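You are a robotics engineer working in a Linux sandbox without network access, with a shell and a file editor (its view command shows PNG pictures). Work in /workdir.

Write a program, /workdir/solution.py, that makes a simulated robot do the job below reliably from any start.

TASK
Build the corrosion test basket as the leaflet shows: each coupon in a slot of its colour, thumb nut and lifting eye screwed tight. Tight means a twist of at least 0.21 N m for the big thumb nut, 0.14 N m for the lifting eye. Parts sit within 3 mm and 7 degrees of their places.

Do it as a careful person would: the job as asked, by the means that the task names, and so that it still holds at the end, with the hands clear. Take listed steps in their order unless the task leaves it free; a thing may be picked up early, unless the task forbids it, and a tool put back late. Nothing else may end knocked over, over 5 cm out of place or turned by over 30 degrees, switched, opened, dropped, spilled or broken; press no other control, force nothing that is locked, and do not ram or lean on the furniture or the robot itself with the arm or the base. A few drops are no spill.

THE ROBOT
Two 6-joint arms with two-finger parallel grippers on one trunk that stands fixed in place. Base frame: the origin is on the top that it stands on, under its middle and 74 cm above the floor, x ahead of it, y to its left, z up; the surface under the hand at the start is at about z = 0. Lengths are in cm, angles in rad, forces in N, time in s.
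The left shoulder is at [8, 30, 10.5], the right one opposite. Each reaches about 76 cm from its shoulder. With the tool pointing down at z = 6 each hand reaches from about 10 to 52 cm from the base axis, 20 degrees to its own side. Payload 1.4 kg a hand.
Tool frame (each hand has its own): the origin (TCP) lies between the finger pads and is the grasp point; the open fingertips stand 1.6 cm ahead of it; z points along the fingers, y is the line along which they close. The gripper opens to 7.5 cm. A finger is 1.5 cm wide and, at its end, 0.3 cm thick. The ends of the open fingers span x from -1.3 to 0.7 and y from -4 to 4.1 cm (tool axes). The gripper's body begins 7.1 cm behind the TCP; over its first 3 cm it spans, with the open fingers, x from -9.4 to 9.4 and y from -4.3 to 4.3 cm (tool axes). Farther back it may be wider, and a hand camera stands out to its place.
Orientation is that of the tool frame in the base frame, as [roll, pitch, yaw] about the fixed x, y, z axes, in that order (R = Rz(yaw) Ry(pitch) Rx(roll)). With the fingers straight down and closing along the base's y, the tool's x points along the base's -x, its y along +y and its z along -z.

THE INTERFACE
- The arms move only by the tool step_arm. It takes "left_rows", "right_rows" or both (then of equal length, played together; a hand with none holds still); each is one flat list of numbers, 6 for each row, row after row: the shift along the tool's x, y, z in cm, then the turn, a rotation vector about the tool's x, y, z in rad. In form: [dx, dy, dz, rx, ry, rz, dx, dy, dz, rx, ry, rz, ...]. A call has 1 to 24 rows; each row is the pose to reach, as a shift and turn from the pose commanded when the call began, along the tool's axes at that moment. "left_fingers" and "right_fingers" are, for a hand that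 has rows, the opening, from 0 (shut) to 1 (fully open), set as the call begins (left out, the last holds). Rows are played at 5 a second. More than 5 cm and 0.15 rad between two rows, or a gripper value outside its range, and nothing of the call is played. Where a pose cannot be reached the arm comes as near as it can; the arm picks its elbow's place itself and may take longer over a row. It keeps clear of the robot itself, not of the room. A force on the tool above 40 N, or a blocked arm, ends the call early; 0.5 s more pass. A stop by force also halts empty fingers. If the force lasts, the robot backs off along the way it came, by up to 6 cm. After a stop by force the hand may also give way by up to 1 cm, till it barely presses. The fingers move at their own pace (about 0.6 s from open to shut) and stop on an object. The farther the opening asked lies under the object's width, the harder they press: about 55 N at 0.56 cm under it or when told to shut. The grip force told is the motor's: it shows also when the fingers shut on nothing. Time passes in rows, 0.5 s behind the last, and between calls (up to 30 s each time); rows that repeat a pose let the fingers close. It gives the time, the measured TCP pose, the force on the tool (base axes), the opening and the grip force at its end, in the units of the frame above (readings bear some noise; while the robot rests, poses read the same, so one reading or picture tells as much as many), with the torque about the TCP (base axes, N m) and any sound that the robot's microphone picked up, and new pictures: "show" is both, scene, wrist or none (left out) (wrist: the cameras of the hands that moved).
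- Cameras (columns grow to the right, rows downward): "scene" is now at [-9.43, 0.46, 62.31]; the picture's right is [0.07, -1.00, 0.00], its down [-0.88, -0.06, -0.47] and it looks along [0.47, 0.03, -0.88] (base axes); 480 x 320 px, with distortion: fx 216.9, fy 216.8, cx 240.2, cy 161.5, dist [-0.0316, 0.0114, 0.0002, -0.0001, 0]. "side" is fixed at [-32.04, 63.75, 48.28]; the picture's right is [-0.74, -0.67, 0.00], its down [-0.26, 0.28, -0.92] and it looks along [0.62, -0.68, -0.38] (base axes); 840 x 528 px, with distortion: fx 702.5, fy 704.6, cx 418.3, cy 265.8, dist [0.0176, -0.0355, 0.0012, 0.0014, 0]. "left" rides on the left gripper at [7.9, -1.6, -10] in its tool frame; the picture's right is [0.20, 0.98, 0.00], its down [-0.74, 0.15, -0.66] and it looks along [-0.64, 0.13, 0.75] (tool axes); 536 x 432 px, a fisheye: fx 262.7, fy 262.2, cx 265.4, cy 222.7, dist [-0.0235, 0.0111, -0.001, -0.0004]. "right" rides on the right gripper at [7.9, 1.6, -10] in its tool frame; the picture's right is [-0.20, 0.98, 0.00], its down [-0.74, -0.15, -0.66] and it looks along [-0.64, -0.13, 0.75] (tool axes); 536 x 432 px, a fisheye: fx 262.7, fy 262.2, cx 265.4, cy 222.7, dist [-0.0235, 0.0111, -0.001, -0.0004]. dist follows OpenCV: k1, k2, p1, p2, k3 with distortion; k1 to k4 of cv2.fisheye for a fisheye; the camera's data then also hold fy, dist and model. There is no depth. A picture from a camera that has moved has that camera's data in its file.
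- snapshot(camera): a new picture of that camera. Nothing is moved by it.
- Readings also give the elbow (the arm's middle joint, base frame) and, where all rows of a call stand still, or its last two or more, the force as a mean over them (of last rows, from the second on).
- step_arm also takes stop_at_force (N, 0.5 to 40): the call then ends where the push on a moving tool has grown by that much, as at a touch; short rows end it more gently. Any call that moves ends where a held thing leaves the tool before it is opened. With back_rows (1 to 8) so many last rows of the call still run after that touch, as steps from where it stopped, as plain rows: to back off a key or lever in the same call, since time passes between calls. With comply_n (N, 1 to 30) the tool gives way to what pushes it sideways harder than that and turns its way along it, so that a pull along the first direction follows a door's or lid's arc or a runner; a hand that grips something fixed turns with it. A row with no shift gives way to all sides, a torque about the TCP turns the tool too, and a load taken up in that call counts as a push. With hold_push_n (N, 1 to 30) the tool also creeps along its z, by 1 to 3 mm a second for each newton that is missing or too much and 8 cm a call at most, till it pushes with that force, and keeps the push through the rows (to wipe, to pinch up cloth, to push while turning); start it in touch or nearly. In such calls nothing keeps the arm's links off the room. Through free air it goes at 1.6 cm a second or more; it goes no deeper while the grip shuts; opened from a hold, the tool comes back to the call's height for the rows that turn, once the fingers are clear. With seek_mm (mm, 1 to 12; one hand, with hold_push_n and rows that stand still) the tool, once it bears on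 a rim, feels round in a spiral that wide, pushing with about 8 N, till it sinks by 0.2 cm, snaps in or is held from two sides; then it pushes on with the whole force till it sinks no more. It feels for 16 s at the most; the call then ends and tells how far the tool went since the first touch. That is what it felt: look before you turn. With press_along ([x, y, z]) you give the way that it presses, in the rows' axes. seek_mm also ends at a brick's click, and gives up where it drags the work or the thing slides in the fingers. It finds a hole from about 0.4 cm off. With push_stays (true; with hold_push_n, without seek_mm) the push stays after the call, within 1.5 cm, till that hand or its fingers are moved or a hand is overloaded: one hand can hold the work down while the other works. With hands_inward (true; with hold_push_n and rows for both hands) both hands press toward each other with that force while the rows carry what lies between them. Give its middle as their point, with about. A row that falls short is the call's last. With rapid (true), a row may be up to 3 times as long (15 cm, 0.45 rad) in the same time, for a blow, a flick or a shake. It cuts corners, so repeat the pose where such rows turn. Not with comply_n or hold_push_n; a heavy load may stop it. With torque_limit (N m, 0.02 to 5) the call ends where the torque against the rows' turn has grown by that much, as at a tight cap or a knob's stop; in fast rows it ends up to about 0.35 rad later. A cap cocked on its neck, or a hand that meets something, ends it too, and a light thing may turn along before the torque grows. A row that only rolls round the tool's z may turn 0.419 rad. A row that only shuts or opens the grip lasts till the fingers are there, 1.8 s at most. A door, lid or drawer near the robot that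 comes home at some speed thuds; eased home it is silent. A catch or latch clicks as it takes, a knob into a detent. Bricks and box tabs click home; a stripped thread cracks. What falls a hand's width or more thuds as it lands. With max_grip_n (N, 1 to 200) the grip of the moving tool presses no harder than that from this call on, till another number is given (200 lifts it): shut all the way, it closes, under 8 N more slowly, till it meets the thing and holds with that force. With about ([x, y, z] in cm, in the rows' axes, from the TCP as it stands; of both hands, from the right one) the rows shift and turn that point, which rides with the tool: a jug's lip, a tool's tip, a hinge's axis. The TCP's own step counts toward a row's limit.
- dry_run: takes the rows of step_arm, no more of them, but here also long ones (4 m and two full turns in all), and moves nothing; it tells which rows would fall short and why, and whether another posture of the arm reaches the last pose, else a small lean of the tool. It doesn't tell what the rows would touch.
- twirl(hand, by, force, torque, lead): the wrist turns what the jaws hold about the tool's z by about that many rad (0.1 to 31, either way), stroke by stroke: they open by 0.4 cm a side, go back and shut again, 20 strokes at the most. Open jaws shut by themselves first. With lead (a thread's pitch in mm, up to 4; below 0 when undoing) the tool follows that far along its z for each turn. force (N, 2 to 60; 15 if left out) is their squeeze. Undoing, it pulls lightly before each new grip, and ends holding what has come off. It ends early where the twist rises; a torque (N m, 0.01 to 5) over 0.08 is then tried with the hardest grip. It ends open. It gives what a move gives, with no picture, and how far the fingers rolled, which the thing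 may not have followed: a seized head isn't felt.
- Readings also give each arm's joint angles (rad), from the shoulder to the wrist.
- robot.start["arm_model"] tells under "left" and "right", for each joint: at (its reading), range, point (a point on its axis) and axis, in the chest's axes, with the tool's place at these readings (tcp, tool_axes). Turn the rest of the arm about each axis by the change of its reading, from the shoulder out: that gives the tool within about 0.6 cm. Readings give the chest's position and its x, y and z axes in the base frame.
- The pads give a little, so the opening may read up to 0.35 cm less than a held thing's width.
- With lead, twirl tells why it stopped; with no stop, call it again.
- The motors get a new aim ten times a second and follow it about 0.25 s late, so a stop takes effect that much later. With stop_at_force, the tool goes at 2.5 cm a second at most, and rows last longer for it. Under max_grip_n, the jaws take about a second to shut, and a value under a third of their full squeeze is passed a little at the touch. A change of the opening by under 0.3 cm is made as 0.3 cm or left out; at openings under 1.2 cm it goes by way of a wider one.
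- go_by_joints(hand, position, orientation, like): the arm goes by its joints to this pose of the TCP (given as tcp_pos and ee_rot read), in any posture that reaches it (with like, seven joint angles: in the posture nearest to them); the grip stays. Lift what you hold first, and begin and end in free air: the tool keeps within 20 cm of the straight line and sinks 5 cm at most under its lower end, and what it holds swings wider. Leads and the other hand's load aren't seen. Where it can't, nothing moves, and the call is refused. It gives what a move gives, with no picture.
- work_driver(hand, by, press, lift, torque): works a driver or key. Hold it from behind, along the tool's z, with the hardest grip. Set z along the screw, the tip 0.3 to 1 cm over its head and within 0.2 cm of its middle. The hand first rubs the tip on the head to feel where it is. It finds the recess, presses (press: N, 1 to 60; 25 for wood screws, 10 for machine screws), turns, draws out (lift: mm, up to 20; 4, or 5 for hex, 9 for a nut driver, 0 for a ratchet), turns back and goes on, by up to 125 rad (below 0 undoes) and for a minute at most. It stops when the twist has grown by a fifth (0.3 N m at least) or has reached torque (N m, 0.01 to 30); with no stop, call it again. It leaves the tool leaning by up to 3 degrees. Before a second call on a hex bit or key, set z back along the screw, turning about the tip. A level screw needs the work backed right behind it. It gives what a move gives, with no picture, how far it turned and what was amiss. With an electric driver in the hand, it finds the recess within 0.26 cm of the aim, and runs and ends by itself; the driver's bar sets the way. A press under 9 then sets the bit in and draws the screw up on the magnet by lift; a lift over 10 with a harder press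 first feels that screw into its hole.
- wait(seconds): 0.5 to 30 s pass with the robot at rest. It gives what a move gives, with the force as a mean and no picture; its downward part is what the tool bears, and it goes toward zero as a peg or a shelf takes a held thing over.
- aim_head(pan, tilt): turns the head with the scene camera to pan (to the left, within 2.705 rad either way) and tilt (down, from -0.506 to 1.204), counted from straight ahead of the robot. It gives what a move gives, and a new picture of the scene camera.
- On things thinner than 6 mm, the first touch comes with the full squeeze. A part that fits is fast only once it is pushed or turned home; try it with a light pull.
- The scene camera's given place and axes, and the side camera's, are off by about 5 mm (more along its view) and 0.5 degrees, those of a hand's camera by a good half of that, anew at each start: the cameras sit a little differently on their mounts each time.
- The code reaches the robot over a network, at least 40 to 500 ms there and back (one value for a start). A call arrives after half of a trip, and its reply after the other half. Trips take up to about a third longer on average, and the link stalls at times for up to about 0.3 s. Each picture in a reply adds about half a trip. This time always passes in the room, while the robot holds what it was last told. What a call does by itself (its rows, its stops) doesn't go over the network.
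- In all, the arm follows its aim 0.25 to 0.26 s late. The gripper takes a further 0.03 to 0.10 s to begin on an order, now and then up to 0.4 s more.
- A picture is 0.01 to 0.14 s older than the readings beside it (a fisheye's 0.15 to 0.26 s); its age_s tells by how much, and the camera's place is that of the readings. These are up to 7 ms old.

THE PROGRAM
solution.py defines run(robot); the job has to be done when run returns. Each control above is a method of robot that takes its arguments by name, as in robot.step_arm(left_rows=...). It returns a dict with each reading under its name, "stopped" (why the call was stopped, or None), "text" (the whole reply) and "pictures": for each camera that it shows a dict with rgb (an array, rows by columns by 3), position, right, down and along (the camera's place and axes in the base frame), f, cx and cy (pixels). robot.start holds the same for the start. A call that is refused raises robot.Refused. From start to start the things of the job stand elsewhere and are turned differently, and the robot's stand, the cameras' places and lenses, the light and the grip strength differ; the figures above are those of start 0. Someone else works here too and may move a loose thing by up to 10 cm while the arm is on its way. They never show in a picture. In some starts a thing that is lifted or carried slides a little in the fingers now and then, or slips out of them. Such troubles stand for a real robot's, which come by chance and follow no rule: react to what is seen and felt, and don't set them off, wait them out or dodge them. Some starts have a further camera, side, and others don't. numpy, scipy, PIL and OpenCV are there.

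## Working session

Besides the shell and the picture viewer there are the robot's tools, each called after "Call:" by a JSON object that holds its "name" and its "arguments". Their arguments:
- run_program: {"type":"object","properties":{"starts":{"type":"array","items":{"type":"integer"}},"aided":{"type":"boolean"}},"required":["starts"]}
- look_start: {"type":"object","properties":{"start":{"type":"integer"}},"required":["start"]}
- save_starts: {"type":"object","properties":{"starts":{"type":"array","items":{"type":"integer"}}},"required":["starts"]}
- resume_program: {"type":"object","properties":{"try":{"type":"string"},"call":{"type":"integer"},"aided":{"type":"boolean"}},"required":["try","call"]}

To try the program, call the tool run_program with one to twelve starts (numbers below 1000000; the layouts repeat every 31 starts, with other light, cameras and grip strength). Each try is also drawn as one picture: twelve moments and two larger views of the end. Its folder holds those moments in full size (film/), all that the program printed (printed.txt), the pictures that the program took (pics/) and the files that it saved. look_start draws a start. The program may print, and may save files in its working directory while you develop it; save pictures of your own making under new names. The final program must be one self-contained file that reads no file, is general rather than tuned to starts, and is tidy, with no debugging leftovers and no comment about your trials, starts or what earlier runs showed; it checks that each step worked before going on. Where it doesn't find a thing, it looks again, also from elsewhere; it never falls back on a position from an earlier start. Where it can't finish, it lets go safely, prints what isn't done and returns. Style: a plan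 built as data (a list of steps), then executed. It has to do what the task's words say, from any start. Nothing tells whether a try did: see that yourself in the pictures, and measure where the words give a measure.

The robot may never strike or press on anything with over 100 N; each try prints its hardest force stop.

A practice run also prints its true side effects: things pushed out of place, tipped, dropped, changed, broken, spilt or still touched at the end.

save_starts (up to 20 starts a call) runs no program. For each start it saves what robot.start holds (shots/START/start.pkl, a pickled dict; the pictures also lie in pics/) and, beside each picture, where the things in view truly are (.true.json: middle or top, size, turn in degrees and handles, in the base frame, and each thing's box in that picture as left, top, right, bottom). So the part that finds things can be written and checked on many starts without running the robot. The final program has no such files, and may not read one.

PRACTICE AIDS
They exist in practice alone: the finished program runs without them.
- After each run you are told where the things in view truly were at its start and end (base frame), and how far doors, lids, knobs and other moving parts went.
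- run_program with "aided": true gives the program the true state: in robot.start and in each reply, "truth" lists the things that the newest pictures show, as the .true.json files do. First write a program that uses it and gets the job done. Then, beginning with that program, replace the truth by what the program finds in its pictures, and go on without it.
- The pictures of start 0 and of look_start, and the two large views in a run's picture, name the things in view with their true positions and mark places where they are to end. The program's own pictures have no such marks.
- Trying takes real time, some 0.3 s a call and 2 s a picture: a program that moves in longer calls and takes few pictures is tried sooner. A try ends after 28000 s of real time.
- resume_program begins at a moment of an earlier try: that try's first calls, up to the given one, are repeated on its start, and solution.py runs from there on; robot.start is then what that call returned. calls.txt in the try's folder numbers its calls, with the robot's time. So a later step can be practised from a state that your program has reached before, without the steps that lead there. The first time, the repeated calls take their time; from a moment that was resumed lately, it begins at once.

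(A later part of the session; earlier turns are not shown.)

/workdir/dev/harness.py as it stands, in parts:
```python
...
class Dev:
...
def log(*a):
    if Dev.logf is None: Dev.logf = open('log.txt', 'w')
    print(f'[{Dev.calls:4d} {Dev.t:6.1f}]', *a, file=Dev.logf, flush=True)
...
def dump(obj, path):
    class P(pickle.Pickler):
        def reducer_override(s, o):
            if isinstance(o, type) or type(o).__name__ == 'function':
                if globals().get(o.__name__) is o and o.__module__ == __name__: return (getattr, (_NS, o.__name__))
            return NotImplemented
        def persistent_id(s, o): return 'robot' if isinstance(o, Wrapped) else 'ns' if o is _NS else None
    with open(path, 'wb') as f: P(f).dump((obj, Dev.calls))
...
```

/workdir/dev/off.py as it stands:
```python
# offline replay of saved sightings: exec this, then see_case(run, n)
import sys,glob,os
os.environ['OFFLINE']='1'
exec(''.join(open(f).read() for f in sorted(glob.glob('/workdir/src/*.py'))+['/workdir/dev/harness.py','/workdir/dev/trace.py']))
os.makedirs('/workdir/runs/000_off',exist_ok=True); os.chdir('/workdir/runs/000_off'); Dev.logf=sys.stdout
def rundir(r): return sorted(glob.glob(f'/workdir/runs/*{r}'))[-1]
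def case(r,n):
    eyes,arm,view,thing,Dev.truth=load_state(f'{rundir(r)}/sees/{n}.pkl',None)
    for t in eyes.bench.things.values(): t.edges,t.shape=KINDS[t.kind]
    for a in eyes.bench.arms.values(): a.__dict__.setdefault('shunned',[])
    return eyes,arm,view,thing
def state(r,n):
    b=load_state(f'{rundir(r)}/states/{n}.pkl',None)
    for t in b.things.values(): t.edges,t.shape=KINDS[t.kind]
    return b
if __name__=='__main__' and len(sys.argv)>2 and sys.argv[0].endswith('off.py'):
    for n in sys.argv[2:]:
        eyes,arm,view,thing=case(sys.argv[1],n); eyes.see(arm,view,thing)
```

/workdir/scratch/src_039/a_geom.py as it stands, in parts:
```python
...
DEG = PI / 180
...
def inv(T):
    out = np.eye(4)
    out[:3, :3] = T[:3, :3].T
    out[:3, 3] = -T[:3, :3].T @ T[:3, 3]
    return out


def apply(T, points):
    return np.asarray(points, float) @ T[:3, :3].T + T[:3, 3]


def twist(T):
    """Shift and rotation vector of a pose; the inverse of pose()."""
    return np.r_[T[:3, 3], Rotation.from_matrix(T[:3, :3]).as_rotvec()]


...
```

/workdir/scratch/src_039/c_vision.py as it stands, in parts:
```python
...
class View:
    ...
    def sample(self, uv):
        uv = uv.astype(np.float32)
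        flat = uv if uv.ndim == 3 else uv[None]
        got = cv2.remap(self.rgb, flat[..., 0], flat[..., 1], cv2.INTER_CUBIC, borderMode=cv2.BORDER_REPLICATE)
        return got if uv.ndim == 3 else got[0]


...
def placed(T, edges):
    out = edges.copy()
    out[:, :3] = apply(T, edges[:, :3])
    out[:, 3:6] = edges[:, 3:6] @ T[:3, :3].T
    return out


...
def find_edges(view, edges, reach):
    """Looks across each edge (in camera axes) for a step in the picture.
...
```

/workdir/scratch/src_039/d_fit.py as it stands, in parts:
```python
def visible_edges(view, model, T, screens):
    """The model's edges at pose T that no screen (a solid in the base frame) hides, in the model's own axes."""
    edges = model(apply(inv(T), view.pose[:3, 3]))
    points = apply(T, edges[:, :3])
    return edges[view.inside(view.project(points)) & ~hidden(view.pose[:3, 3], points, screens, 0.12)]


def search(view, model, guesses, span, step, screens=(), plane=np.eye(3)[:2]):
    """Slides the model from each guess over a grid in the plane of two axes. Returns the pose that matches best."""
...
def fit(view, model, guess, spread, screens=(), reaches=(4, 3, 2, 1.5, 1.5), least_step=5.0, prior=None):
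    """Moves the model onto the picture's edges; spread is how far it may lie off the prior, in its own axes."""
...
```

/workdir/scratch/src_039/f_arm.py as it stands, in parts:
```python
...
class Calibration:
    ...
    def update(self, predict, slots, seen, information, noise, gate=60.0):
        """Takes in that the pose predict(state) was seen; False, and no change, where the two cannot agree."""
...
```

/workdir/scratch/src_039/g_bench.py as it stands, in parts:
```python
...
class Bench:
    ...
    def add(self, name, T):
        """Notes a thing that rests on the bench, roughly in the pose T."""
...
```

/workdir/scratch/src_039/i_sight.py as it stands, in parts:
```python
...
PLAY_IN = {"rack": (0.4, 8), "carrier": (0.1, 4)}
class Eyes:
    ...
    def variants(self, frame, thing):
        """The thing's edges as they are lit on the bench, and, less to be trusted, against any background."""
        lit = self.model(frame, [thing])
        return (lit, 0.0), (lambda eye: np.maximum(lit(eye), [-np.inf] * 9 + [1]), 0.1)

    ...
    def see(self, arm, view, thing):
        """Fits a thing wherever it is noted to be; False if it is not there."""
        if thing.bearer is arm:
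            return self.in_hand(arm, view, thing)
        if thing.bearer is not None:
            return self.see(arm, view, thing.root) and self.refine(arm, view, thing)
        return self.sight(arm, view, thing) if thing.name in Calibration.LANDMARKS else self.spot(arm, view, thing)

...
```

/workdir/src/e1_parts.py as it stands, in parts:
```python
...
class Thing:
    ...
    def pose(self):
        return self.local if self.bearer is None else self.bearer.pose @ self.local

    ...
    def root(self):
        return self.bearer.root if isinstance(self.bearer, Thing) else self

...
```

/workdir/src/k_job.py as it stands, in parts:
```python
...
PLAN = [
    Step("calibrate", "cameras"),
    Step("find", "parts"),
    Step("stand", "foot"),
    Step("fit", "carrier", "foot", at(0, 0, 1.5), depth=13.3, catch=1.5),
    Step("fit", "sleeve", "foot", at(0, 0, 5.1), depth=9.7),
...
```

```bash
cd /workdir && cat src/d_fit.py src/e1_parts.py
```

```text
def visible_edges(view, model, T, screens):
    """The model's edges at pose T that no screen (a solid in the base frame) hides, in the model's own axes."""
    edges = model(apply(inv(T), view.pose[:3, 3]))
    points = apply(T, edges[:, :3])
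    return edges[view.inside(view.project(points)) & ~hidden(view.pose[:3, 3], points, screens, 0.12)]


def search(view, model, guesses, span, step, screens=(), plane=np.eye(3)[:2]):
    """Slides the model from each guess over a grid in the plane of two axes. Returns the pose that matches best."""
    smooth = cv2.GaussianBlur(view.rgb, (0, 0), 1.3)
    slope_u, slope_v = (cv2.Sobel(smooth, -1, *order, scale=1 / 8) for order in ((1, 0), (0, 1)))
    grid = np.arange(-round(span / step), round(span / step) + 1) * step
    shifts = np.array([(x, y) for x in grid for y in grid if np.hypot(x, y) <= span + step / 2]) @ plane
    to_camera, best = inv(view.pose), (guesses[0], 0.0)
    for guess in guesses:
        edges = placed(to_camera @ guess, visible_edges(view, model, guess, screens))
        if len(edges) < 8:
            continue
        points = edges[:, :3] + (shifts @ to_camera[:3, :3].T)[:, None]
        uv = view.pixels(points)
        along = view.pixels(edges[:, :3] + 0.01 * edges[:, 3:6]) - view.pixels(edges[:, :3])
        along /= np.maximum(np.linalg.norm(along, axis=1, keepdims=True), 1e-9)
        u, v = uv[..., 0].astype(np.float32), uv[..., 1].astype(np.float32)
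        du, dv = cv2.remap(slope_u, u, v, cv2.INTER_LINEAR), cv2.remap(slope_v, u, v, cv2.INTER_LINEAR)
        inward = du * along[:, 1:] - dv * along[:, :1]
        askew = np.sqrt(((du * along[:, :1] + dv * along[:, 1:]) ** 2).mean(2))
        height = np.where(edges[:, 9] > 0, np.sqrt((inward ** 2).mean(2)), (inward * edges[:, 6:9]).sum(2))
        score = (height / (np.abs(height) + 2 * askew + 3) * view.inside(uv)).sum(1)
        if score.max() > best[1]:
            best = moved(guess, shifts[score.argmax()]), score.max()
    return best[0]


class Fit:
    """A model's pose after fitting, how well the picture fixes it, and the share of its edges that were found."""

    def __init__(self, T, information, share, count):
        self.pose, self.information, self.share, self.count = T, information, share, count


def fit(view, model, guess, spread, screens=(), reaches=(4, 3, 2, 1.5, 1.5), least_step=5.0, prior=None):
    """Moves the model onto the picture's edges; spread is how far it may lie off the prior, in its own axes."""
    T, to_camera = guess, inv(view.pose)
    prior = guess if prior is None else prior
    stiffness = np.diag(1 / np.square(spread))
    for reach in reaches:
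        edges = visible_edges(view, model, T, screens)
        if len(edges) < 6:
            return Fit(T, np.zeros((6, 6)), 0.0, 0)
        uv, normal, offset, height = find_edges(view, placed(to_camera @ T, edges), reach)
        nudged = [apply(to_camera @ T @ pose(d[:3], d[3:]), edges[:, :3]) for d in np.eye(6) * 1e-4]
        J = np.stack([((view.pixels(p) - uv) * normal).sum(1) for p in nudged], 1) / 1e-4
        trust = np.where(height > least_step, height / (height + 3 * least_step), 0) / 0.35 ** 2
        pull = stiffness @ twist(inv(T) @ prior)
        d, scale = np.zeros(6), reach / 2
        for _ in range(5):
            weight = trust / (1 + ((offset - J @ d) / scale) ** 2) ** 2
            information = J.T @ (weight[:, None] * J)
            d = np.linalg.solve(information + stiffness, J.T @ (weight * offset) + pull)
            scale = max(0.85 * scale, reach / 3)
        T = T @ pose(d[:3], d[3:])
    found = (trust > 0) & (np.abs(offset - J @ d) < 0.6)
    return Fit(T, information, float(found.mean()), int(found.sum()))


# ---------------------------------------------------------------- the parts
# Each part has its origin in the middle of its underside, z up.

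REDDER, BLUER, PALER = (0.7, -0.7, 0), (-0.7, 0, 0.7), (1.2, 0, -0.9)
AXIS = np.zeros(3)
ROD_TOP = 14.8
SLOT_RADIUS, HOLE_RADIUS, PIN = 3.6, 4.6, polar(4.2, -PI / 2)
HOLE_ANGLES = (90 * DEG, 210 * DEG, 330 * DEG)
EYE_RING = 3.06


def finger_edges(gap):
    edges = []
    for side in (1, -1):
        outline = (FINGER_OUTLINE + [0, gap / 2, 0]) * [1, side, 1]
        for i, (count, trim) in enumerate(((8, 0.4), (7, 0.3), (1, 0), (3, 0.25), (10, 0.4))):
            edges.append(line(outline[i], outline[i + 1], None, count, trim))
    return np.concatenate(edges)


def hand_solids(gap):
    hulls = [ConvexHull((np.array(piece) + [0, gap / 2, 0]) * [1, side, 1]).equations * [1, 1, 1, -1]
             for piece in FINGER_PIECES for side in (1, -1)]
    return hulls + [block((-10, -6, -20), (1.2, 6, -6.6))]


def unhidden(eye, edges, *solids):
    edges = np.concatenate(edges)
    return edges[~hidden(eye, edges[:, :3], solids, 0.0)]


def rod_edges(eye):
    return np.r_[flanks(eye, AXIS, 0.4, 1.8, 11.5, None, 16), flanks(eye, AXIS, 0.365, 12.0, ROD_TOP - 0.1, None, 10),
                 near_arc(eye, (0, 0, ROD_TOP), 0.34, None, 4, 0.55, far=True)]


def foot_edges(eye):
    pin = [flanks(eye, PIN, 0.28, 1.5, 3.0, REDDER, 4), near_arc(eye, PIN + 1.5 * UP, 0.28, REDDER, 3, 0.6),
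           near_arc(eye, PIN + 3.0 * UP, 0.26, REDDER, 4, 0.6, far=True)]
    plate = unhidden(eye, [ring((0, 0, 1.5), 5.985, RED, 60)] + pin, prism(0.55, 1.6, ROD_TOP))
    return np.r_[plate, rod_edges(eye)]


def carrier_marks():
    z, inner, outer, half = 1.82, 2.446, 4.76, 0.73
    mark = np.concatenate(
        [line((inner, -half, z), (outer, -half, z), dark(BLUE)), line((outer, half, z), (inner, half, z), dark(BLUE))]
        + [line((x, a, z), (x, b, z), dark(BLUE), 1) for x, a, b in
           ((outer, -half, -0.3), (outer, 0.3, half), (inner, half, 0.3), (inner, -0.3, -half))])
    return np.concatenate([placed(at(0, 0, 0, i * PI / 3), mark) for i in range(6)]
                          + [ring(polar(HOLE_RADIUS, a, z), 0.894, dark(GREY), 16) for a in HOLE_ANGLES]
                          + [ring(PIN + z * UP, 0.755, REDDER, 20), ring((0, 0, 1.8), 5.6, RED, 48)])


CARRIER_MARKS = carrier_marks()


def carrier_edges(eye):
    return np.r_[unhidden(eye, [CARRIER_MARKS], prism(1.3, 1.8, 3.65)), ring((0, 0, 3.6), 0.45, dark(GREY), 12)]


def keeper_edges(eye):
    """From low down it is not seen against the bench, and its holes do not show."""
    low = eye[2] < 0.6 * norm(eye[:2])
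    plate = [ring((0, 0, 0.8), 5.6, None if low else RED, 48)]
    if low:
        hub = [flanks(eye, AXIS, 1.19, 0.9, 2.4, None, 8), near_arc(eye, 0.8 * UP, 1.19, None, 12)]
    else:
        plate += [ring(polar(HOLE_RADIUS, a, 0.8), 0.4, dark(GREY), 12) for a in HOLE_ANGLES]
        hub = [ring((0, 0, 2.4), 0.45, dark(GREY), 12), near_arc(eye, (0, 0, 2.4), 1.19, GREY, 6)]
    return np.concatenate([unhidden(eye, plate, prism(1.3, 0.8, 2.45))] + hub)


def tube_edges(eye, radius, height, mix, bore):
    if eye[2] < 0:
        return placed(end_for_end(height), tube_edges(apply(end_for_end(height), eye), radius, height, mix, bore))
    side = np.r_[flanks(eye, AXIS, radius, 0, height, mix, max(1, int(2.5 * height))),
                 near_arc(eye, 0.04 * UP, radius, mix, 10)]
    if eye[2] < height:
        return np.r_[side, near_arc(eye, height * UP, radius, dark(mix), 10)]
    return np.r_[side, near_arc(eye, height * UP, radius, mix, 14, far=True),
                 near_arc(eye, height * UP, radius, GREY, 10), ring(height * UP, bore, dark(GREY), 10)]


def sleeve_edges(eye):
    return tube_edges(eye, 0.89, 3.98, BLUER, 0.47)


def nut_edges(eye):
    return tube_edges(eye, 1.57, 1.29, dark(BLUE), 0.425)


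def washer_edges(eye):
    return np.r_[ring(0.5 * UP, 1.24, GREY, 24), ring(0.5 * UP, 0.5, dark(GREY), 12)]


def guard_edges(eye):
    return np.r_[flanks(eye, AXIS, 0.5, 0.15, 7.0, None, 14), near_arc(eye, 0.05 * UP, 0.45, None, 5, 0.6),
                 near_arc(eye, 7.05 * UP, 0.5, GREY, 5), near_arc(eye, 8.05 * UP, 0.15, None, 1, 0.1, far=True)]


def lying_guard_edges(eye):
    """The lit part of a guard rod that lies, with the tip that tells one end from the other."""
    side, below = np.cross(UP, eye) / norm(eye[:2]), eye[2] < 0
    profile = ((0.25, 7.3), (0.23, 7.75), (0.08, 8.2), (-0.08, 8.2), (-0.23, 7.75), (-0.25, 7.3))
    tip = [r * side + z * UP for r, z in profile]
    return np.concatenate([flanks(eye, AXIS, 0.43, 0.15, 7.0, GREY, 12),
                           near_arc(eye, AXIS, 0.43, dark(GREY) if below else GREY, 6, 0.6, far=below)]
                          + [line(a, b, GREY, 2, 0.05) for a, b in zip(tip, tip[1:])])


def coupon_edges(eye):
    """The edges of the coupon's outline."""
    half, centre = np.array([0.99, 0.145, 3.5]), 3.5 * UP
    facing = lambda axis, sign: sign * (eye - centre)[axis] > half[axis]
    edges = []
    for along, a, b in ((0, 1, 2), (1, 2, 0), (2, 0, 1)):
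        for sa in (1, -1):
            for sb in (1, -1):
                if facing(a, sa) != facing(b, sb):
                    middle, run = centre.copy(), np.eye(3)[along] * half[along]
                    middle[[a, b]] += sa * half[a], sb * half[b]
                    edges.append(line(middle - run, middle + run, None, (8, 6, 14)[along], (0.2, 0.1, 0.2)[along]))
    return np.concatenate(edges)


def eye_edges(eye, shade=0.0):
    """The outlines of the collar and of the ring, a hoop of round bar in the xz plane, less a rim of shade."""
    a = np.arange(28) * 2 * PI / 28
    radial, along = np.c_[np.cos(a), 0 * a, np.sin(a)], np.c_[-np.sin(a), 0 * a, np.cos(a)]
    core = EYE_RING * UP + 1.235 * radial
    outward = np.cross(along, eye - core)
    outward *= (0.37 - shade) / np.linalg.norm(outward, axis=1, keepdims=True)
    hoop = np.r_[edge_rows(core + outward, along, PALER), edge_rows(core - outward, -along, PALER)]
    face = block((-1.5, -0.35, 1.6), (1.5, 0.35, 2.4))
    radius = 1.045 - shade
    collar = [flanks(eye, AXIS, radius, 0, 1.6, PALER, 6), near_arc(eye, AXIS, radius, PALER, 10, far=eye[2] < 0)]
    if eye[2] < -2:
        collar += [near_arc(eye, AXIS, radius, dark(GREY), 8, 0.6), ring(AXIS, 0.45, dark(GREY), 10)]
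    for edges in collar[1:]:
        edges[:, 3:6] *= np.sign(eye[2])
    return np.r_[unhidden(eye, [hoop], prism(1.2, -0.1, 1.95)), unhidden(eye, collar, face)]


def rack_edges(eye):
    outline = [(-12.8, -5.5, 1.8), (12.8, -5.5, 1.8), (12.8, 5.5, 1.8), (-12.8, 5.5, 1.8)]
    return np.concatenate([line(outline[i], outline[(i + 1) % 4], RED, count, 0.4)
                           for i, count in enumerate((40, 20, 40, 20))])


def cylinder(radius, low, high, x=0.0, y=0.0):
    """A block of a part's shape: middle x and y, half length, half width, corner radius, bottom and top."""
    return x, y, 0, 0, radius, low, high


def slab(half_length, half_width, low, high):
    return 0, 0, half_length, half_width, 0, low, high


KINDS = {
    "foot": (foot_edges, [cylinder(6, 0, 1.5), cylinder(0.3, 1.5, 3, *PIN[:2]), cylinder(0.4, 1.5, ROD_TOP)]),
    "carrier": (carrier_edges, [cylinder(5.6, 0, 1.8), cylinder(1.2, 1.8, 3.6)]),
    "sleeve": (sleeve_edges, [cylinder(0.9, 0, 4)]),
    "coupon": (coupon_edges, [slab(1, 0.15, 0, 7)]),
    "guard": (guard_edges, [cylinder(0.5, 0, 7.1), cylinder(0.3, 7.1, 8.1)]),
    "keeper": (keeper_edges, [cylinder(5.6, 0, 0.8), cylinder(1.2, 0.8, 2.4)]),
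    "washer": (washer_edges, [cylinder(1.25, 0, 0.5)]),
    "nut": (nut_edges, [cylinder(1.6, 0, 1.3)]),
    "eye": (eye_edges, [cylinder(1.05, 0, 1.8), slab(1.55, 0.35, 1.8, 4.6)]),
    "rack": (rack_edges, [slab(12.8, 5.5, 0, 1.8)]),
}
LYING_EDGES = {"guard": lying_guard_edges, "eye": lambda eye: eye_edges(eye, 0.045)}
# How a part can rest on a level top: the height of its middle, the tilt of its axis, and its roll about that axis.
RESTS = {
    "sleeve": [(2.0, 0, 0), (0.9, PI / 2, 0)],
    "coupon": [(0.15, PI / 2, 0), (1.0, PI / 2, PI / 2)],
    "guard": [(0.5, PI / 2, 0), (4.05, 0, 0)],
    "washer": [(0.25, 0, 0)],
    "nut": [(0.65, 0, 0)],
    "eye": [(0.89, 103 * DEG, 0)],
}
REVERSIBLE = ("sleeve", "coupon")


def lain(kind, places):
    """The pose of a part whose middle, yaw, tilt and roll are given, or a stack of such poses."""
    places = np.asarray(places, float)
    T = np.zeros(places.shape[:-1] + (4, 4))
    T[..., :3, :3], T[..., 3, 3] = Rotation.from_euler("ZXZ", places[..., 3:]).as_matrix(), 1
    T[..., :3, 3] = places[..., :3] - KINDS[kind][1][-1][-1] / 2 * T[..., :3, 2]
    return T


def at_rest(kind, T):
    """The poses in which a part can rest on the bench at the place T, the usual one first."""
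    return [T @ lain(kind, (0, 0, height, 0, tilt, roll)) for height, tilt, roll in RESTS.get(kind, ())] or [T]


def corners(x, y, half_x, half_y, radius, low, high, yaw=0.0, margin=0.0):
    rim = np.array([polar(1, (i + 0.5) * PI / 8) for i in range(16)])
    rim = rim * (radius + margin) + np.sign(rim) * [half_x, half_y, 0]
    return apply(at(x, y, 0, yaw), np.r_[rim + low * UP, rim + (high + margin) * UP])


def distances(points, blocks):
    """Distance from each point to each block; a block's row is followed by its yaw."""
    x, y, half_x, half_y, radius, low, high, yaw = blocks.T
    dx, dy, z = points[..., 0, None] - x, points[..., 1, None] - y, points[..., 2, None]
    u, v = np.abs(dx * np.cos(yaw) + dy * np.sin(yaw)) - half_x, np.abs(dy * np.cos(yaw) - dx * np.sin(yaw)) - half_y
    level = np.hypot(np.maximum(u, 0), np.maximum(v, 0)) + np.minimum(np.maximum(u, v), 0) - radius
    upright = np.maximum(low - z, z - high)
    return np.hypot(np.maximum(level, 0), np.maximum(upright, 0)) + np.minimum(np.maximum(level, upright), 0)


class Thing:
    """A part or the rack. Its pose is kept relative to what bears it: another thing, a hand, or the bench (None).

    posture is the way it rests on the bench: its pose relative to the place under its middle.
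    origin and target, each a relative pose and a bearer, tell where a hand took it and is to put it."""

    def __init__(self, name, kind, local, bearer=None):
        self.name, self.kind, self.local, self.bearer = name, kind, local, bearer
        self.edges, self.shape = KINDS[kind]
        self.sighted, self.posture, self.mishaps = False, np.eye(4), 0
        self.origin = self.target = None

    @property
    def held(self):
        return self.bearer is not None and not isinstance(self.bearer, Thing)

    @property
    def pose(self):
        return self.local if self.bearer is None else self.bearer.pose @ self.local

    @property
    def grounded(self):
        """Its pose without the error in the height at which it was seen on the bench."""
        return self.pose if self.bearer else moved(self.pose, -(self.pose @ inv(self.posture))[2, 3] * UP)

    @property
    def middle(self):
        return apply(self.pose, (self.shape[-1][-1] if self.kind != "foot" else 2) / 2 * UP)

    @property
    def lying(self):
        return tilt_of(self.pose) > 0.3

    @property
    def root(self):
        return self.bearer.root if isinstance(self.bearer, Thing) else self

    def height_over(self, seat):
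        return apply(inv(seat), self.pose[:3, 3])[2]

    def reverse(self):
        """Takes its other end for its top."""
        turn = end_for_end(self.shape[-1][-1])
        self.local, self.posture = self.local @ turn, self.posture @ turn

    def solids(self, T):
        return [solid_at(T, prism(r, low, high, x, y) if r else block((-hx, -hy, low), (hx, hy, high)))
                for x, y, hx, hy, r, low, high in self.shape]

    def blocks(self):
        T = self.pose
        if self.lying:
            balls = self.balls()
            return [(*cylinder(r, z - r, z + r, x, y), 0)
                    for (x, y, z), r in zip(apply(T, balls[:, :3]), 1.2 * balls[:, 3])]
        return [(*apply(T, (x, y, 0))[:2], hx, hy, r, low + T[2, 3], high + T[2, 3], yaw_of(T))
                for x, y, hx, hy, r, low, high in self.shape]

    def balls(self):
        """Balls along the rims of its blocks, in its own axes."""
        balls = []
        for x, y, hx, hy, r, low, high in self.shape:
            size = min(max(hy, r), (high - low) / 2, 0.9)
            count = 1 if r <= size else int(4 * r) + 2
            ends = [(hx - size, 0, 0), (size - hx, 0, 0)]
            plan = [polar(r - size, 2 * PI * i / count) for i in range(count)] if r else ends
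            for z in np.linspace(low + size, high - size, int((high - low - 2 * size) / 1.2 + 1.8)):
                balls += [(x + px, y + py, z, size) for px, py, _ in plan]
        return np.array(balls)
```

```bash
cd /workdir && cat src/c_vision.py; cat src/h_plan.py | sed -n 1,342p
```

```text
# ---------------------------------------------------------------- pictures

GREY, RED, BLUE = (1 / 3, 1 / 3, 1 / 3), (1, 0, 0), (0, 0, 1)


class View:
    """A picture with its lens and the camera's pose in the base frame."""

    def __init__(self, picture):
        self.rgb = np.asarray(picture["rgb"], np.float32)
        self.focal = np.array([picture["f"], picture.get("fy", picture["f"])])
        self.centre = np.array([picture["cx"], picture["cy"]])
        self.fisheye = picture.get("model") == "fisheye"
        self.k = np.array(picture.get("dist", [0] * 5), float)
        self.pose = np.eye(4)
        axes = np.stack([picture[name] for name in ("right", "down", "along")], 1)
        self.pose[:3, :3] = Rotation.from_matrix(axes).as_matrix()
        self.pose[:3, 3] = picture["position"]

    def pixels(self, points):
        """Pixels of points given in the camera's axes."""
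        xy, z, k = points[..., :2], points[..., 2], self.k
        r = np.maximum(np.linalg.norm(xy, axis=-1), 1e-9)
        if self.fisheye:
            a = np.arctan2(r, z)
            a2 = a * a
            bent = a * (1 + a2 * (k[0] + a2 * (k[1] + a2 * (k[2] + a2 * k[3]))))
        else:
            a = np.minimum(r / np.maximum(z, 1e-3), 3)
            bent = a * (1 + a * a * (k[0] + a * a * k[1]))
        return xy * (bent / r)[..., None] * self.focal + self.centre

    def project(self, points):
        return self.pixels(apply(inv(self.pose), points))

    def inside(self, uv, border=3):
        rows, cols = self.rgb.shape[:2]
        ok = (uv[..., 0] > border) & (uv[..., 0] < cols - 1 - border)
        ok &= (uv[..., 1] > border) & (uv[..., 1] < rows - 1 - border)
        if self.fisheye:
            ok &= np.linalg.norm(uv - self.centre, axis=-1) < 1.02 * self.focal[0] - border
        return ok

    def sample(self, uv):
        uv = uv.astype(np.float32)
        flat = uv if uv.ndim == 3 else uv[None]
        got = cv2.remap(self.rgb, flat[..., 0], flat[..., 1], cv2.INTER_CUBIC, borderMode=cv2.BORDER_REPLICATE)
        return got if uv.ndim == 3 else got[0]


# An edge is a row: its point, its direction (the shape lies to the left, as the camera sees it),
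# the colour mix in which the shape is the brighter side, and 1 where either side may be brighter.

def edge_rows(points, directions, mix):
    either = mix is None
    return np.c_[points, directions, np.tile([*(GREY if either else mix), either], (len(points), 1))]


def dark(mix):
    return tuple(-m for m in mix)


def ring(centre, radius, mix=None, count=24, span=(0, 2 * PI)):
    a = span[0] + (np.arange(count) + 0.5) / count * (span[1] - span[0])
    c, s, o = np.cos(a), np.sin(a), np.zeros(count)
    return edge_rows(np.asarray(centre) + radius * np.c_[c, s, o], np.c_[-s, c, o], mix)


def line(a, b, mix=None, count=6, trim=0.12):
    a, b = np.asarray(a, float), np.asarray(b, float)
    length = norm(b - a)
    along = np.linspace(trim, length - trim, count) if count > 1 else np.array([length / 2])
    way = (b - a) / length
    return edge_rows(a + along[:, None] * way, np.tile(way, (count, 1)), mix)


def flanks(eye, centre, radius, low, high, mix=None, count=8):
    """The two outlines of an upright cylinder seen from eye."""
    to_eye = eye[:2] - centre[:2]
    if norm(to_eye) < 1.3 * radius:
        return np.zeros((0, 10))
    facing, half = np.arctan2(to_eye[1], to_eye[0]), np.arccos(radius / norm(to_eye))
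    right, left = (np.r_[centre[:2], 0] + polar(radius, facing + s * half) for s in (1, -1))
    return np.r_[line(right + low * UP, right + high * UP, mix, count),
                 line(left + high * UP, left + low * UP, mix, count)]


def near_arc(eye, centre, radius, mix=None, count=16, share=0.9, far=False):
    """The part of a level circle that faces the eye (or faces away)."""
    to_eye = eye[:2] - np.asarray(centre)[:2]
    if norm(to_eye) < 1.15 * radius:
        return ring(centre, radius, mix, count) if far else np.zeros((0, 10))
    facing, half = np.arctan2(to_eye[1], to_eye[0]), np.arccos(radius / norm(to_eye))
    if far:
        facing, half = facing + PI, PI - half
    return ring(centre, radius, mix, count, (facing - share * half, facing + share * half))


def placed(T, edges):
    out = edges.copy()
    out[:, :3] = apply(T, edges[:, :3])
    out[:, 3:6] = edges[:, 3:6] @ T[:3, :3].T
    return out


# A solid is convex: rows (normal, offset) of the planes that bound it.

def prism(radius, low, high, x=0.0, y=0.0, sides=16):
    normals = np.array([polar(1, 2 * PI * i / sides) for i in range(sides)])
    return np.r_[np.c_[normals, normals @ [x, y, 0] + radius], [[0, 0, 1, high], [0, 0, -1, -low]]]


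def block(low, high):
    return np.r_[np.c_[np.eye(3), high], np.c_[-np.eye(3), -np.asarray(low, float)]]


def solid_at(T, solid):
    normals = solid[:, :3] @ T[:3, :3].T
    return np.c_[normals, solid[:, 3] + normals @ T[:3, 3]]


def hidden(eye, points, solids, margin):
    """Which points lie behind one of the solids, each grown by margin."""
    rays, out = points - eye, np.zeros(len(points), bool)
    for solid in solids:
        slope = rays @ solid[:, :3].T
        slope[np.abs(slope) < 1e-9] = 1e-9
        hit = (solid[:, 3] + margin - solid[:, :3] @ eye) / slope
        enter = np.where(slope < 0, hit, 0).max(1)
        leave = np.where(slope > 0, hit, 1).min(1)
        out |= np.maximum(enter, 0) < np.minimum(leave, 1)
    return out


GLOW = 0.13  # pixels by which the bright side of an edge spreads
SLOPE_KERNEL = np.array([[-0.03, -0.14, -0.33, -0.30, 0, 0.30, 0.33, 0.14, 0.03]], np.float32)


def find_edges(view, edges, reach):
    """Looks across each edge (in camera axes) for a step in the picture.

    Returns the edge's pixel, its outward normal, the step's offset along that normal, and the step's height."""
    uv = view.pixels(edges[:, :3])
    along = view.pixels(edges[:, :3] + 0.01 * edges[:, 3:6]) - uv
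    along /= np.maximum(np.linalg.norm(along, axis=1, keepdims=True), 1e-9)
    normal = np.c_[-along[:, 1], along[:, 0]]
    offsets = np.arange(-np.ceil(reach) - 2.5, np.ceil(reach) + 2.6, 0.5)
    across = uv[:, None] + offsets[:, None] * normal[:, None]
    colours = sum(view.sample(across + side * along[:, None]) for side in (-0.8, 0, 0.8)) / 3
    slopes = -cv2.filter2D(colours, -1, SLOPE_KERNEL, borderType=cv2.BORDER_REPLICATE)
    height = np.where(edges[:, 9:] > 0, np.sqrt((slopes ** 2).mean(2)), np.einsum("nkc,nc->nk", slopes, edges[:, 6:9]))
    left, middle, right = height[:, :-2], height[:, 1:-1], height[:, 2:]
    offsets = offsets[1:-1]
    merit = np.where((middle >= left) & (middle > right) & (np.abs(offsets) <= reach), np.maximum(middle, 0), 0)
    merit = np.sqrt(merit) * np.exp(-0.5 * (offsets / reach) ** 2)
    rows, best = np.arange(len(uv)), merit.argmax(1)
    a, b, c = left[rows, best], middle[rows, best], right[rows, best]
    offset = offsets[best] + 0.25 * np.clip((c - a) / np.maximum(2 * b - a - c, 1e-6), -1, 1)
    offset -= GLOW * np.sign(slopes[rows, best + 1].sum(1))
    return uv, normal, offset, np.where((merit[rows, best] > 0) & view.inside(uv), b, 0)


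# ---------------------------------------------------------------- choosing grips

PAD = np.array([0.05, 0.0, 1.1])
YAWS = np.arange(24) * 15 * DEG
# A part's weight and the squeeze that holds it (N), and after how many steps of yaw it looks the same again.
TRAITS = {"foot": (12.3, 60, 24), "carrier": (3.3, 60, 24), "sleeve": (0.0, 60, 1), "coupon": (0.3, 35, 12),
          "guard": (0.4, 35, 1), "keeper": (1.0, 35, 8), "washer": (0.0, 35, 1), "nut": (0.4, 35, 1),
          "eye": (0.4, 60, 1)}


class Handle:
    """Ways to hold a kind of part where it is so wide: for each height and lean, one at each yaw of the tool.

    The heights are the fingertips' on a part that stands. With clearance they are the pads', and the fingers reach
    no farther than that past the axis of a part that lies. Keyed parts are held at those yaws only. A handle that is
    not final serves only to move the part on the bench."""

    def __init__(self, kind, heights, width, keyed=range(24), leans=range(-30, 51, 10), clearance=None, final=True):
        self.width, self.final = width, final
        self.weight, self.squeeze, self.symmetry = TRAITS[kind]
        self.hover = KINDS[kind][1][-1][-1] - min(heights) + 1.2
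        self.press = 0.4 * (kind == "washer" or (clearance or 1) < 0.6)
        holds = [self.hold(height, lean * DEG, clearance) for height in heights for lean in leans]
        self.holds = np.array([[at(0, 0, 0, yaw) @ hold for yaw in YAWS] for hold in holds])
        balls = hand_balls("left", width + 1.8)
        points = balls[:, :3] @ np.swapaxes(self.holds[..., :3, :3], -1, -2) + self.holds[..., None, :3, 3]
        room = distances(points, np.array(Thing(kind, kind, np.eye(4)).blocks())).min(-1) - balls[:, 3]
        self.usable = (room / needed_room(balls)).min(-1) > 0.7
        self.usable[:, [i for i in range(24) if i not in keyed]] = False

    @staticmethod
    def hold(height, lean, clearance):
        T = tool(height * UP, 0, lean) @ pose(-PAD)
        if clearance is None:
            return moved(T, (0.45 * np.cos(lean) + 0.62 * abs(np.sin(lean))) * UP)
        reach = np.max(np.sign(lean) * apply(T, FINGER_BALLS[:, :3])[:, 0] + FINGER_BALLS[:, 3])
        return moved(T, (-np.sign(lean) * max(reach + 0.07 - clearance, 0), 0, 0))

    def fits(self, gap):
        """Whether fingers that have shut to this gap hold the part."""
        return gap > 0.06 and abs(gap - self.width + 0.08) < 0.35


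def needed_room(balls):
    """The fingertips may come closer to things than the rest of the hand."""
    return 0.12 + 0.07 * np.linalg.norm(balls[:, :3] - PAD, axis=1) * (balls[:, 2] < 0.5)


STANDING_HANDLES = {
    "foot": Handle("foot", [10.5], 0.8),
    "carrier": Handle("carrier", [2.05], 2.4, leans=(-25, -20, -15, 0, 15, 30, 45)),
    "sleeve": Handle("sleeve", [2.3], 1.8),
    "coupon": Handle("coupon", [5.4], 0.3, (0, 12), range(-30, 51, 5)),
    "guard": Handle("guard", [5.6], 1.0),
    "keeper": Handle("keeper", [1.05], 2.4),
    "washer": Handle("washer", [0.1], 2.5),
    "nut": Handle("nut", [0.25], 3.2),
}
ACROSS = [sign * lean for sign in (1, -1) for lean in (50, 57, 65, 75, 90, 105, 120)]
LYING_HANDLES = {
    "sleeve": [Handle("sleeve", [2.9], 1.8, (6, 18), ACROSS, 0.9)],
    "coupon": [Handle("coupon", [5.9, 3.5], 2.0, (6, 18), ACROSS, 0.15),
               Handle("coupon", [5.9], 0.3, (0, 12), ACROSS, 1.0)],
    "guard": [Handle("guard", [5.9, 3.8, 1.5], 1.0, (6, 18), ACROSS, 0.5)],
    "eye": [Handle("eye", [EYE_RING], 3.1, (6, 18), (80, 85, 90, 100, 110), np.inf),
            Handle("eye", [0.9], 2.1, (5, 6, 7, 17, 18, 19), (*range(-140, -59, 10), *range(60, 141, 10)), np.inf,
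                   final=False)],
}
TURNING_HANDLES = {
    "nut": STANDING_HANDLES["nut"],
    "eye": Handle("eye", [0.8], 2.1, (0, 12), range(-10, 21, 5), np.inf),
}
STROKE_GAP = 5.2
BEST_STATION = np.array([21.0, 1.0])


def penalty(merit):
    """What a grip of this merit costs when ways of doing the whole job are compared."""
    return (2.6 - merit) ** 2 + 8 * max(1 - merit, 0) if merit else 50


class Goal:
    """A pose for a part on a bearer (None: the bench), reached from rise above. No grip for it beats its worth."""

    def __init__(self, T, bearer, rise, worth=3.0):
        self.pose, self.bearer, self.rise, self.worth = T, bearer, rise, worth
        self.merits = {}


class Grip:
    """An arm, a handle, one of its holds (the tool's pose in the part's axes), and the part's pose and bearer to be."""

    def __init__(self, merit, arm=None, handle=None, hold=None, goal=None, bearer=None):
        self.merit, self.arm, self.handle, self.hold, self.goal, self.bearer = merit, arm, handle, hold, goal, bearer


def best_of(grips):
    return max(grips, key=lambda grip: grip.merit, default=Grip(0.0))


class Planner:
    """Finds the arm and the grip that suit a part both where it is and where it is to go."""

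    def __init__(self, bench):
        self.bench = bench

    def merits(self, arm, thing, tools, width, spare, rise):
        """How well each tool pose suits a grip of this width, opened by spare and reached from rise above; 0: not."""
        slack = np.minimum(arm.slack(tools), arm.slack(moved(tools, rise * UP)))
        spare_slack = slack - (0.04 if rise else -0.015)
        merits, reached = np.zeros(len(tools)), spare_slack > 0
        if reached.any():
            balls = np.r_[hand_balls(arm.side, width + spare), finger_balls(width)]
            room = self.bench.room(tools[reached], balls, self.bench.obstacles(arm, self.bench.family(thing)))
            ratio = room / needed_room(balls)
            tips, rest = ratio[:, balls[:, 2] > 0.5].min(1), ratio[:, balls[:, 2] <= 0.5].min(1)
            lean = np.arccos(np.clip(-tools[reached, 2, 2], -1, 1))
            ease = np.minimum(slack[reached] / 0.2, 1) + np.minimum(rest / 2, 1) + 0.6 - 0.5 * lean
            ease *= np.interp(spare_slack[reached], (0, 0.055), (0.05, 1))
            ease *= self.bench.leeway(tools[reached], balls)
            merits[reached] = np.maximum(ease, 0) * np.clip((rest - 0.4) / 0.5, 0, 1) ** 2 * (tips > 0.3)
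        return merits

    def rate(self, arm, thing, handle, T, rise, wanted, spare):
        """The merits of the handle's wanted holds on the thing at pose T."""
        merits = np.zeros(wanted.shape)
        merits[wanted] = self.merits(arm, thing, T @ handle.holds[wanted], handle.width, spare, rise)
        return merits

    @staticmethod
    def handles(thing, T):
        return LYING_HANDLES[thing.kind] if tilt_of(T) > 0.3 else [STANDING_HANDLES[thing.kind]]

    def picks(self, arm, thing, handle, T, wanted=True):
        return self.rate(arm, thing, handle, T, 3.0 if tilt_of(T) > 0.3 else handle.hover, handle.usable & wanted, 1.8)

    def places(self, arm, thing, handle, goal):
        """The merits of the handle's holds at the goal, for each turn of the part that looks the same there."""
        if (arm, handle) not in goal.merits:
            shifts = range(0, 24, handle.symmetry if goal.bearer else 24)
            wanted = np.any([np.roll(handle.usable, shift, 1) for shift in shifts], 0)
            wanted &= handle.final or not goal.bearer
            merits = np.minimum(self.rate(arm, thing, handle, goal.pose, goal.rise, wanted, 0.9), goal.worth)
            goal.merits[arm, handle] = np.array([np.roll(merits, -shift, 1) for shift in shifts])
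        return goal.merits[arm, handle]

    def direct(self, thing, goals, T=None):
        """The best grip for taking the thing from where it is, or from the pose T, straight to one of the goals."""
        T, grips = thing.grounded if T is None else T, []
        for arm in self.bench.arms.values() if goals else ():
            for handle in self.handles(thing, T):
                places = [self.places(arm, thing, handle, goal) for goal in goals]
                picks = self.picks(arm, thing, handle, T, np.concatenate(places).any(0))
                for goal, merits in zip(goals, places):
                    least = np.minimum(picks, merits)
                    merits = (least > 0) * (0.7 * least + 0.15 * (picks + merits))
                    turn, row, yaw = np.unravel_index(merits.argmax(), merits.shape)
                    grips.append(Grip(min(merits.max(), goal.worth), arm, handle, handle.holds[row, yaw],
                                      goal.pose @ at(0, 0, 0, YAWS[turn * handle.symmetry]), goal.bearer))
        return best_of(grips)

    def as_held(self, thing, goal, rise):
        """Of the poses that look the same as the goal, the best one for a thing as it is held; None if none will do."""
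        goals = np.array([goal @ at(0, 0, 0, yaw) for yaw in YAWS[::thing.bearer.handle.symmetry]])
        merits = self.merits(thing.bearer, thing, goals @ inv(thing.local), thing.bearer.handle.width, 0.9, rise)
        return goals[merits.argmax()] if merits.any() else None

    def free_places(self, radius, but):
        """Places between the arms where a thing of this radius can stand, and the room around it there."""
        places = np.array([(x, y, 0.5) for x in np.arange(12, 42, 1.5) for y in np.arange(-24, 24.1, 1.5)])
        blocks = self.bench.obstacles(but=but)[1:]
        blocks[:, 5] = 0
        room = np.minimum(distances(places, blocks).min(1), self.bench.clutter[cells_of(places)] - 2) - radius
        return places[room > 1.2, :2], room[room > 1.2]

    def detour(self, thing, goals, aside=0.0):
        """The best grip for putting the thing down, at least aside from the first goal, where it can go on from."""
        radius = max(thing.shape[0][4], 2.5, thing.shape[-1][-1] / 2)
        spots, room = self.free_places(radius, self.bench.family(thing))
        reach = np.array([np.linalg.norm(spots - shoulder[:2], axis=1) for shoulder in SHOULDERS.values()])
        order = np.argsort(np.maximum(reach.max(0), 38) - 2 * np.minimum(room, 6))
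        best, tried = Grip(0.0), []
        for spot in spots[order]:
            if len(tried) == 12 or best.merit > 1.5:
                break
            if norm(spot - goals[0].pose[:2, 3]) > aside and all(norm(spot - other) > 5 for other in tried):
                tried.append(spot)
                stops = [Goal(T, None, 3.0, 0.85 * self.direct(thing, goals, T).merit)
                         for yaw in YAWS[::2] for T in at_rest(thing.kind, at(*spot, 0, yaw))]
                best = best_of([best, self.direct(thing, [stop for stop in stops if stop.worth > best.merit])])
        return best

    def way(self, thing, goal):
        """The first grip on the thing's way to the goal: straight there, or by a seat in the rack or the bench."""
        rack, goals = self.bench.things["rack"], [goal]
        if self.direct(thing, goals).merit < 1.2 and thing.kind in ("coupon", "guard"):
            taken = [part.local[:3, 3] for part in self.bench.borne_by(rack)]
            goals += [Goal(rack.pose @ seat, rack, 2.2, 0.85 * self.direct(thing, [goal], rack.pose @ seat).merit)
                      for kind, seat in RACK_SEATS.values()
                      if kind == thing.kind and all(norm(seat[:3, 3] - place) > 1 for place in taken)]
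        grip = self.direct(thing, goals)
        return best_of([grip, self.detour(thing, goals)]) if grip.merit < 1.2 and thing.bearer is None else grip

    def choose(self, thing, goal):
        """The first grip on the best way to the goal, with either end for its top if the thing's ends are alike."""
        grip = self.way(thing, goal)
        if thing.lying and thing.kind in REVERSIBLE:
            thing.reverse()
            other = self.way(thing, goal)
            if other.merit > grip.merit:
                return other
            thing.reverse()
        return grip

    def stroke(self, thing, T):
        """The best arm and hold for half turns of a part at T; the hold is the one in the middle of the stroke."""
        handle, grips = TURNING_HANDLES[thing.kind], []
        for arm in self.bench.arms.values():
            wanted = np.tile(handle.usable.any(1)[:, None], 24)
            merits = self.rate(arm, thing, handle, T, 0.0, wanted, STROKE_GAP - handle.width)
            merits = np.min([np.roll(merits, shift, 1) for shift in range(-6, 7)], 0)
            grips.append(Grip(merits.max(), arm, handle, handle.holds.reshape(-1, 4, 4)[merits.argmax()]))
        return best_of(grips)

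    def viewpoints(self, thing, arms):
        """Arms and tool poses for a clear look at a thing, the best first and each well apart from the others."""
        bench, target, options = self.bench, thing.middle, []
        others = [other for other in bench.things.values() if other.root is not thing.root]
        solids = [solid for other in others for solid in other.solids(other.pose)]
        marks = apply(thing.pose, thing.balls()[:, :3]) + 0.5 * UP if thing.lying else target[None] + 0.5 * UP
        back = {"rack": 17, "foot": 15, "carrier": 11, "keeper": 11}.get(thing.kind, 8) + 4 * (not thing.sighted)
        choices = np.array([(yaw * DEG, lean * DEG, aside)
                            for yaw in range(-90, 91, 15) for lean in range(0, 61, 10) for aside in (0, 0.5, -0.5)])
        for arm in arms:
            tools = np.array([tool(target, heading(arm.side, target) + yaw, lean) @ at(0, aside * (back + 10), -back)
                              for yaw, lean, aside in choices])
            slack = arm.slack(tools)
            room = bench.room(tools, bench.balls(arm, Arm.OPEN), bench.obstacles(arm)).min(1)
            merit = (np.minimum(slack / 0.3, 1) + np.minimum(room / 5, 1) - np.abs(choices - [0, 0.35, 0]) @ [0.2, 1, 2]
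                     - 0.02 * norm(target - SHOULDERS[arm.side]) - 0.6 * arm.parked)
            for i in np.flatnonzero((slack > 0.08) & (room > 2.3)):
                eye = (tools[i] @ arm.mount)[:3, 3]
                unseen = np.mean([hidden(eye, marks, solids, margin) for margin in (0.2, 1.0)])
                options.append((merit[i] - 4 * unseen, arm, tools[i]))
        chosen = []
        for _, arm, T in sorted(options, key=lambda option: -option[0]):
            if all(norm((T @ arm.mount - S @ other.mount)[:3, 3]) > 9 for other, S in chosen):
                chosen.append((arm, T))
        return chosen

    def aiming_poses(self, arm, thing, entry):
        """Tool poses near the part's entry from which the camera sees past what the hand holds, the best first.

        The end of a slender part should show against the bare bench."""
        bench, options = self.bench, []
        asides = (7.5, 10.5, 13.5) if thing.shape[0][4] > 3 else (0.5, 2.5, 4.0, 5.5)
        standing = [solid for other in bench.things.values() if not other.held for solid in other.solids(other.pose)]
        shifts = [polar(aside, yaw, rise) for aside in asides for yaw in YAWS[::2] for rise in (1.6, 3.0)]
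        tools = np.array([moved(entry, shift) @ inv(thing.local) for shift in shifts])
        room = bench.room(tools, bench.balls(arm, arm.gap), bench.obstacles(arm)).min(1)
        marks = [polar(5.6, yaw, 2.0) for yaw in YAWS[::2]] + [z * UP for z in (6, 9, 12, 14.5)]
        marks = np.r_[apply(bench.things["foot"].pose, marks), [entry[:3, 3]] * 4]
        for T, shift, slack, free in zip(tools, shifts, arm.slack(tools), room):
            if slack > 0.03 and free > 0.3:
                camera = T @ arm.mount
                solids = [solid_at(T, solid) for solid in hand_solids(arm.gap)] + thing.solids(T @ thing.local)
                ahead = apply(inv(camera), marks)
                clear = ~hidden(camera[:3, 3], marks, solids, 0.2) & (np.hypot(*ahead.T[:2]) < 1.1 * ahead[:, 2])
                merit = 5 * min(clear.mean(), 0.75) + min(slack / 0.2, 1) + min(free, 1) - 0.13 * norm(shift)
                if thing.kind in ("coupon", "guard"):
                    ends = apply(T @ thing.local, np.outer([-1.5, -0.7, 0, 1, 2.5], UP))
                    merit -= hidden(camera[:3, 3], ends, standing, 0.4).mean()
                    merit -= hidden(camera[:3, 3], 3 * ends[:3] - 2 * camera[:3, 3], standing, 0.4).mean()
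                options.append((merit, T))
        chosen = []
        for _, T in sorted(options, key=lambda option: -option[0]):
            if all(norm((T - other)[:3, 3]) > 3 for other in chosen):
                chosen.append(T)
        return chosen

    def rehearse(self, steps, station, limit):
        """The cost of the steps with the foot at this station; gives up at the limit."""
        things, cost = self.bench.things, 1.5 * max(17 - station[0, 3], 0)
        before = [(thing, thing.local, thing.bearer) for thing in things.values()]
        things["foot"].local = station
        for step in steps:
            if cost >= limit:
                break
            thing = things[step.part]
            goal = Goal(things[step.on].pose @ step.seat, things[step.on], step.depth + 0.8)
            if step.action == "screw":
                merit = self.stroke(thing, goal.pose).merit
            else:
                merit = self.direct(thing, [goal]).merit
                by_detour = 0.45 * max(merits.max() for merits in goal.merits.values())
                if merit < by_detour and thing.bearer is None:
                    liftable = max(self.picks(arm, thing, handle, thing.grounded).max() for arm, handle in goal.merits)
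                    merit = max(merit, min(0.45 * liftable, by_detour))
            thing.local, thing.bearer = step.seat, things[step.on]
            cost += penalty(merit)
        for thing, local, bearer in before:
            thing.local, thing.bearer = local, bearer
        return cost

    def clearing(self, steps):
        """A part that lies where the foot would stand best, and a grip that moves it aside; None if there is none."""
        things = self.bench.things
        gap = lambda step: norm(things[step.part].middle[:2] - BEST_STATION) - things[step.part].shape[0][4]
        for step in sorted((step for step in steps if step.action == "fit"), key=gap):
            thing = things[step.part]
            if thing.bearer is None and gap(step) < 9:
                goal = Goal(at(*BEST_STATION) @ step.seat, things[step.on], step.depth + 0.8)
                grip = self.detour(thing, [goal], 11 + thing.shape[0][4])
                if grip.merit > 0.85:
                    return thing, grip
        return None

    def station(self, steps):
        """Where to build: a grip that moves the foot there (None where it stands well as it is), and the cost."""
        foot = self.bench.things["foot"]
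        spots, room = self.free_places(6.0, [foot])
        left, right = (np.linalg.norm(spots - shoulder[:2], axis=1) for shoulder in SHOULDERS.values())
        awkward = (np.maximum(left - 35, 0) + np.maximum(right - 32, 0) + np.maximum(26 - np.minimum(left, right), 0)
                   + np.maximum(18 - spots[:, 0], 0) + np.maximum(3 - room, 0))
        best, least, tried = None, self.rehearse(steps, foot.pose, np.inf) - 1.0, []
        moving = lambda grip: 0.3 * penalty(grip.merit)
        for spot in spots[np.argsort(awkward)]:
            if len(tried) >= (5 if least < 5.5 else 12 if least < 9 else 30):
                break
            if all(norm(spot - other) > 3.5 for other in tried):
                tried.append(spot)
                for yaws in YAWS.reshape(6, 4).T:
                    goals = [Goal(at(*spot, 0, yaw_of(foot.pose) + yaw), None, 5.5) for yaw in yaws]
                    grips = [grip for grip in (self.direct(foot, [goal]) for goal in goals) if grip.merit]
                    if grips:
                        grip = min(grips, key=lambda one: moving(one) + self.rehearse(steps[:1], one.goal, np.inf))
                        cost = moving(grip) + self.rehearse(steps, grip.goal, least - moving(grip))
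                        if cost < least:
                            best, least = grip, cost
        return best, least
```

```bash
cd /workdir && cat > dev/t13.py <<'EOF'
# features of refine on filled and on empty coupon / guard seats
import sys
exec(open('/workdir/dev/off.py').read().split("if __name__")[0])
Dev.logf=open(os.devnull,'w'); fit=_fit
import re,pickle
def feats(eyes,arm,view,thing):
    screens, spread = eyes.screens(arm, [thing]), [0.08, 0.08, 0.1, 0.02, 0.02, 0.05]
    model=eyes.variants(thing.pose, thing)[0][0]
    guess=thing.pose
    span, most = PLAY_IN[thing.bearer.kind]
    leaning = [guess @ pose(rotvec=(tilt * DEG, 0, 0)) for tilt in range(-most, most + 1, 2)]
    guess = search(view, model, leaning, span, 0.1, screens)
    found = fit(view, model, guess, spread, screens, (3, 2, 1.5, 1.5))
    edges=visible_edges(view,model,found.pose,screens)
    eye=apply(inv(found.pose),view.pose[:3,3])
    out=dict(share=found.share,count=found.count,eye=eye,edges=edges,off=twist(inv(thing.pose)@found.pose))
    if len(edges):
        uv,normal,offset,height=find_edges(view,placed(inv(view.pose)@found.pose,edges),1.5)
        smooth = cv2.GaussianBlur(view.rgb, (0, 0), 1.0)
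        su, sv = (cv2.Sobel(smooth, -1, *order, scale=1 / 8) for order in ((1, 0), (0, 1)))
        u,v=uv[None,:,0].astype(np.float32),uv[None,:,1].astype(np.float32)
        du,dv=cv2.remap(su,u,v,cv2.INTER_LINEAR)[0],cv2.remap(sv,u,v,cv2.INTER_LINEAR)[0]
        out.update(uv=uv,offset=offset,height=height,inward=du*normal[:,:1]+dv*normal[:,1:],askew=du*normal[:,1:]-dv*normal[:,:1],
                   inner=view.sample(uv-2.0*normal),outer=view.sample(uv+2.0*normal))
    return out
R=[]
for d in sorted(glob.glob(f'/workdir/runs/{sys.argv[1]}')):
    run=d.split('/')[-1]; L=open(d+'/log.txt',errors='ignore').read()
    have=sorted(int(os.path.basename(p)[:-4]) for p in glob.glob(d+'/sees/*.pkl')); done=set()
    for n,name in re.findall(r'fit(\d+) refine_(\S+)',L):
        k=max(h for h in have if h<=int(n))
        if k in done: continue
        done.add(k); eyes,arm,view,thing=case(run,k)
        if thing.kind not in('coupon','guard'): continue
        if thing.root.name!='foot' or not eyes.see(arm,view,thing.root): continue
        if not (run=='040_start175' and thing.name=='coupon 6'): R.append((run,k,thing.name,thing.kind,True,feats(eyes,arm,view,thing)))
        T=eyes.bench.things
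        steps=[s for s in PLAN if s.action=='fit' and T[s.part].root.name!='foot']
        for s in [s for s in steps if T[s.part].kind in('coupon','guard')]:
            p=T[s.part]; old=p.local,p.bearer; p.local,p.bearer=s.seat,T[s.on]
            R.append((run,k,p.name,p.kind,False,feats(eyes,arm,view,p))); p.local,p.bearer=old
    pickle.dump([r for r in R if r[0]==run],open(f'/workdir/scratch/feat_{run}.pkl','wb'))
EOF
nproc; time (ls runs | grep -E '^0(39|40)_start' | xargs -P 4 -n 1 python dev/t13.py); ls scratch/feat_* | wc -l
```

```text
2
24
real	0m40.398s
user	1m14.069s
sys	0m5.657s
```

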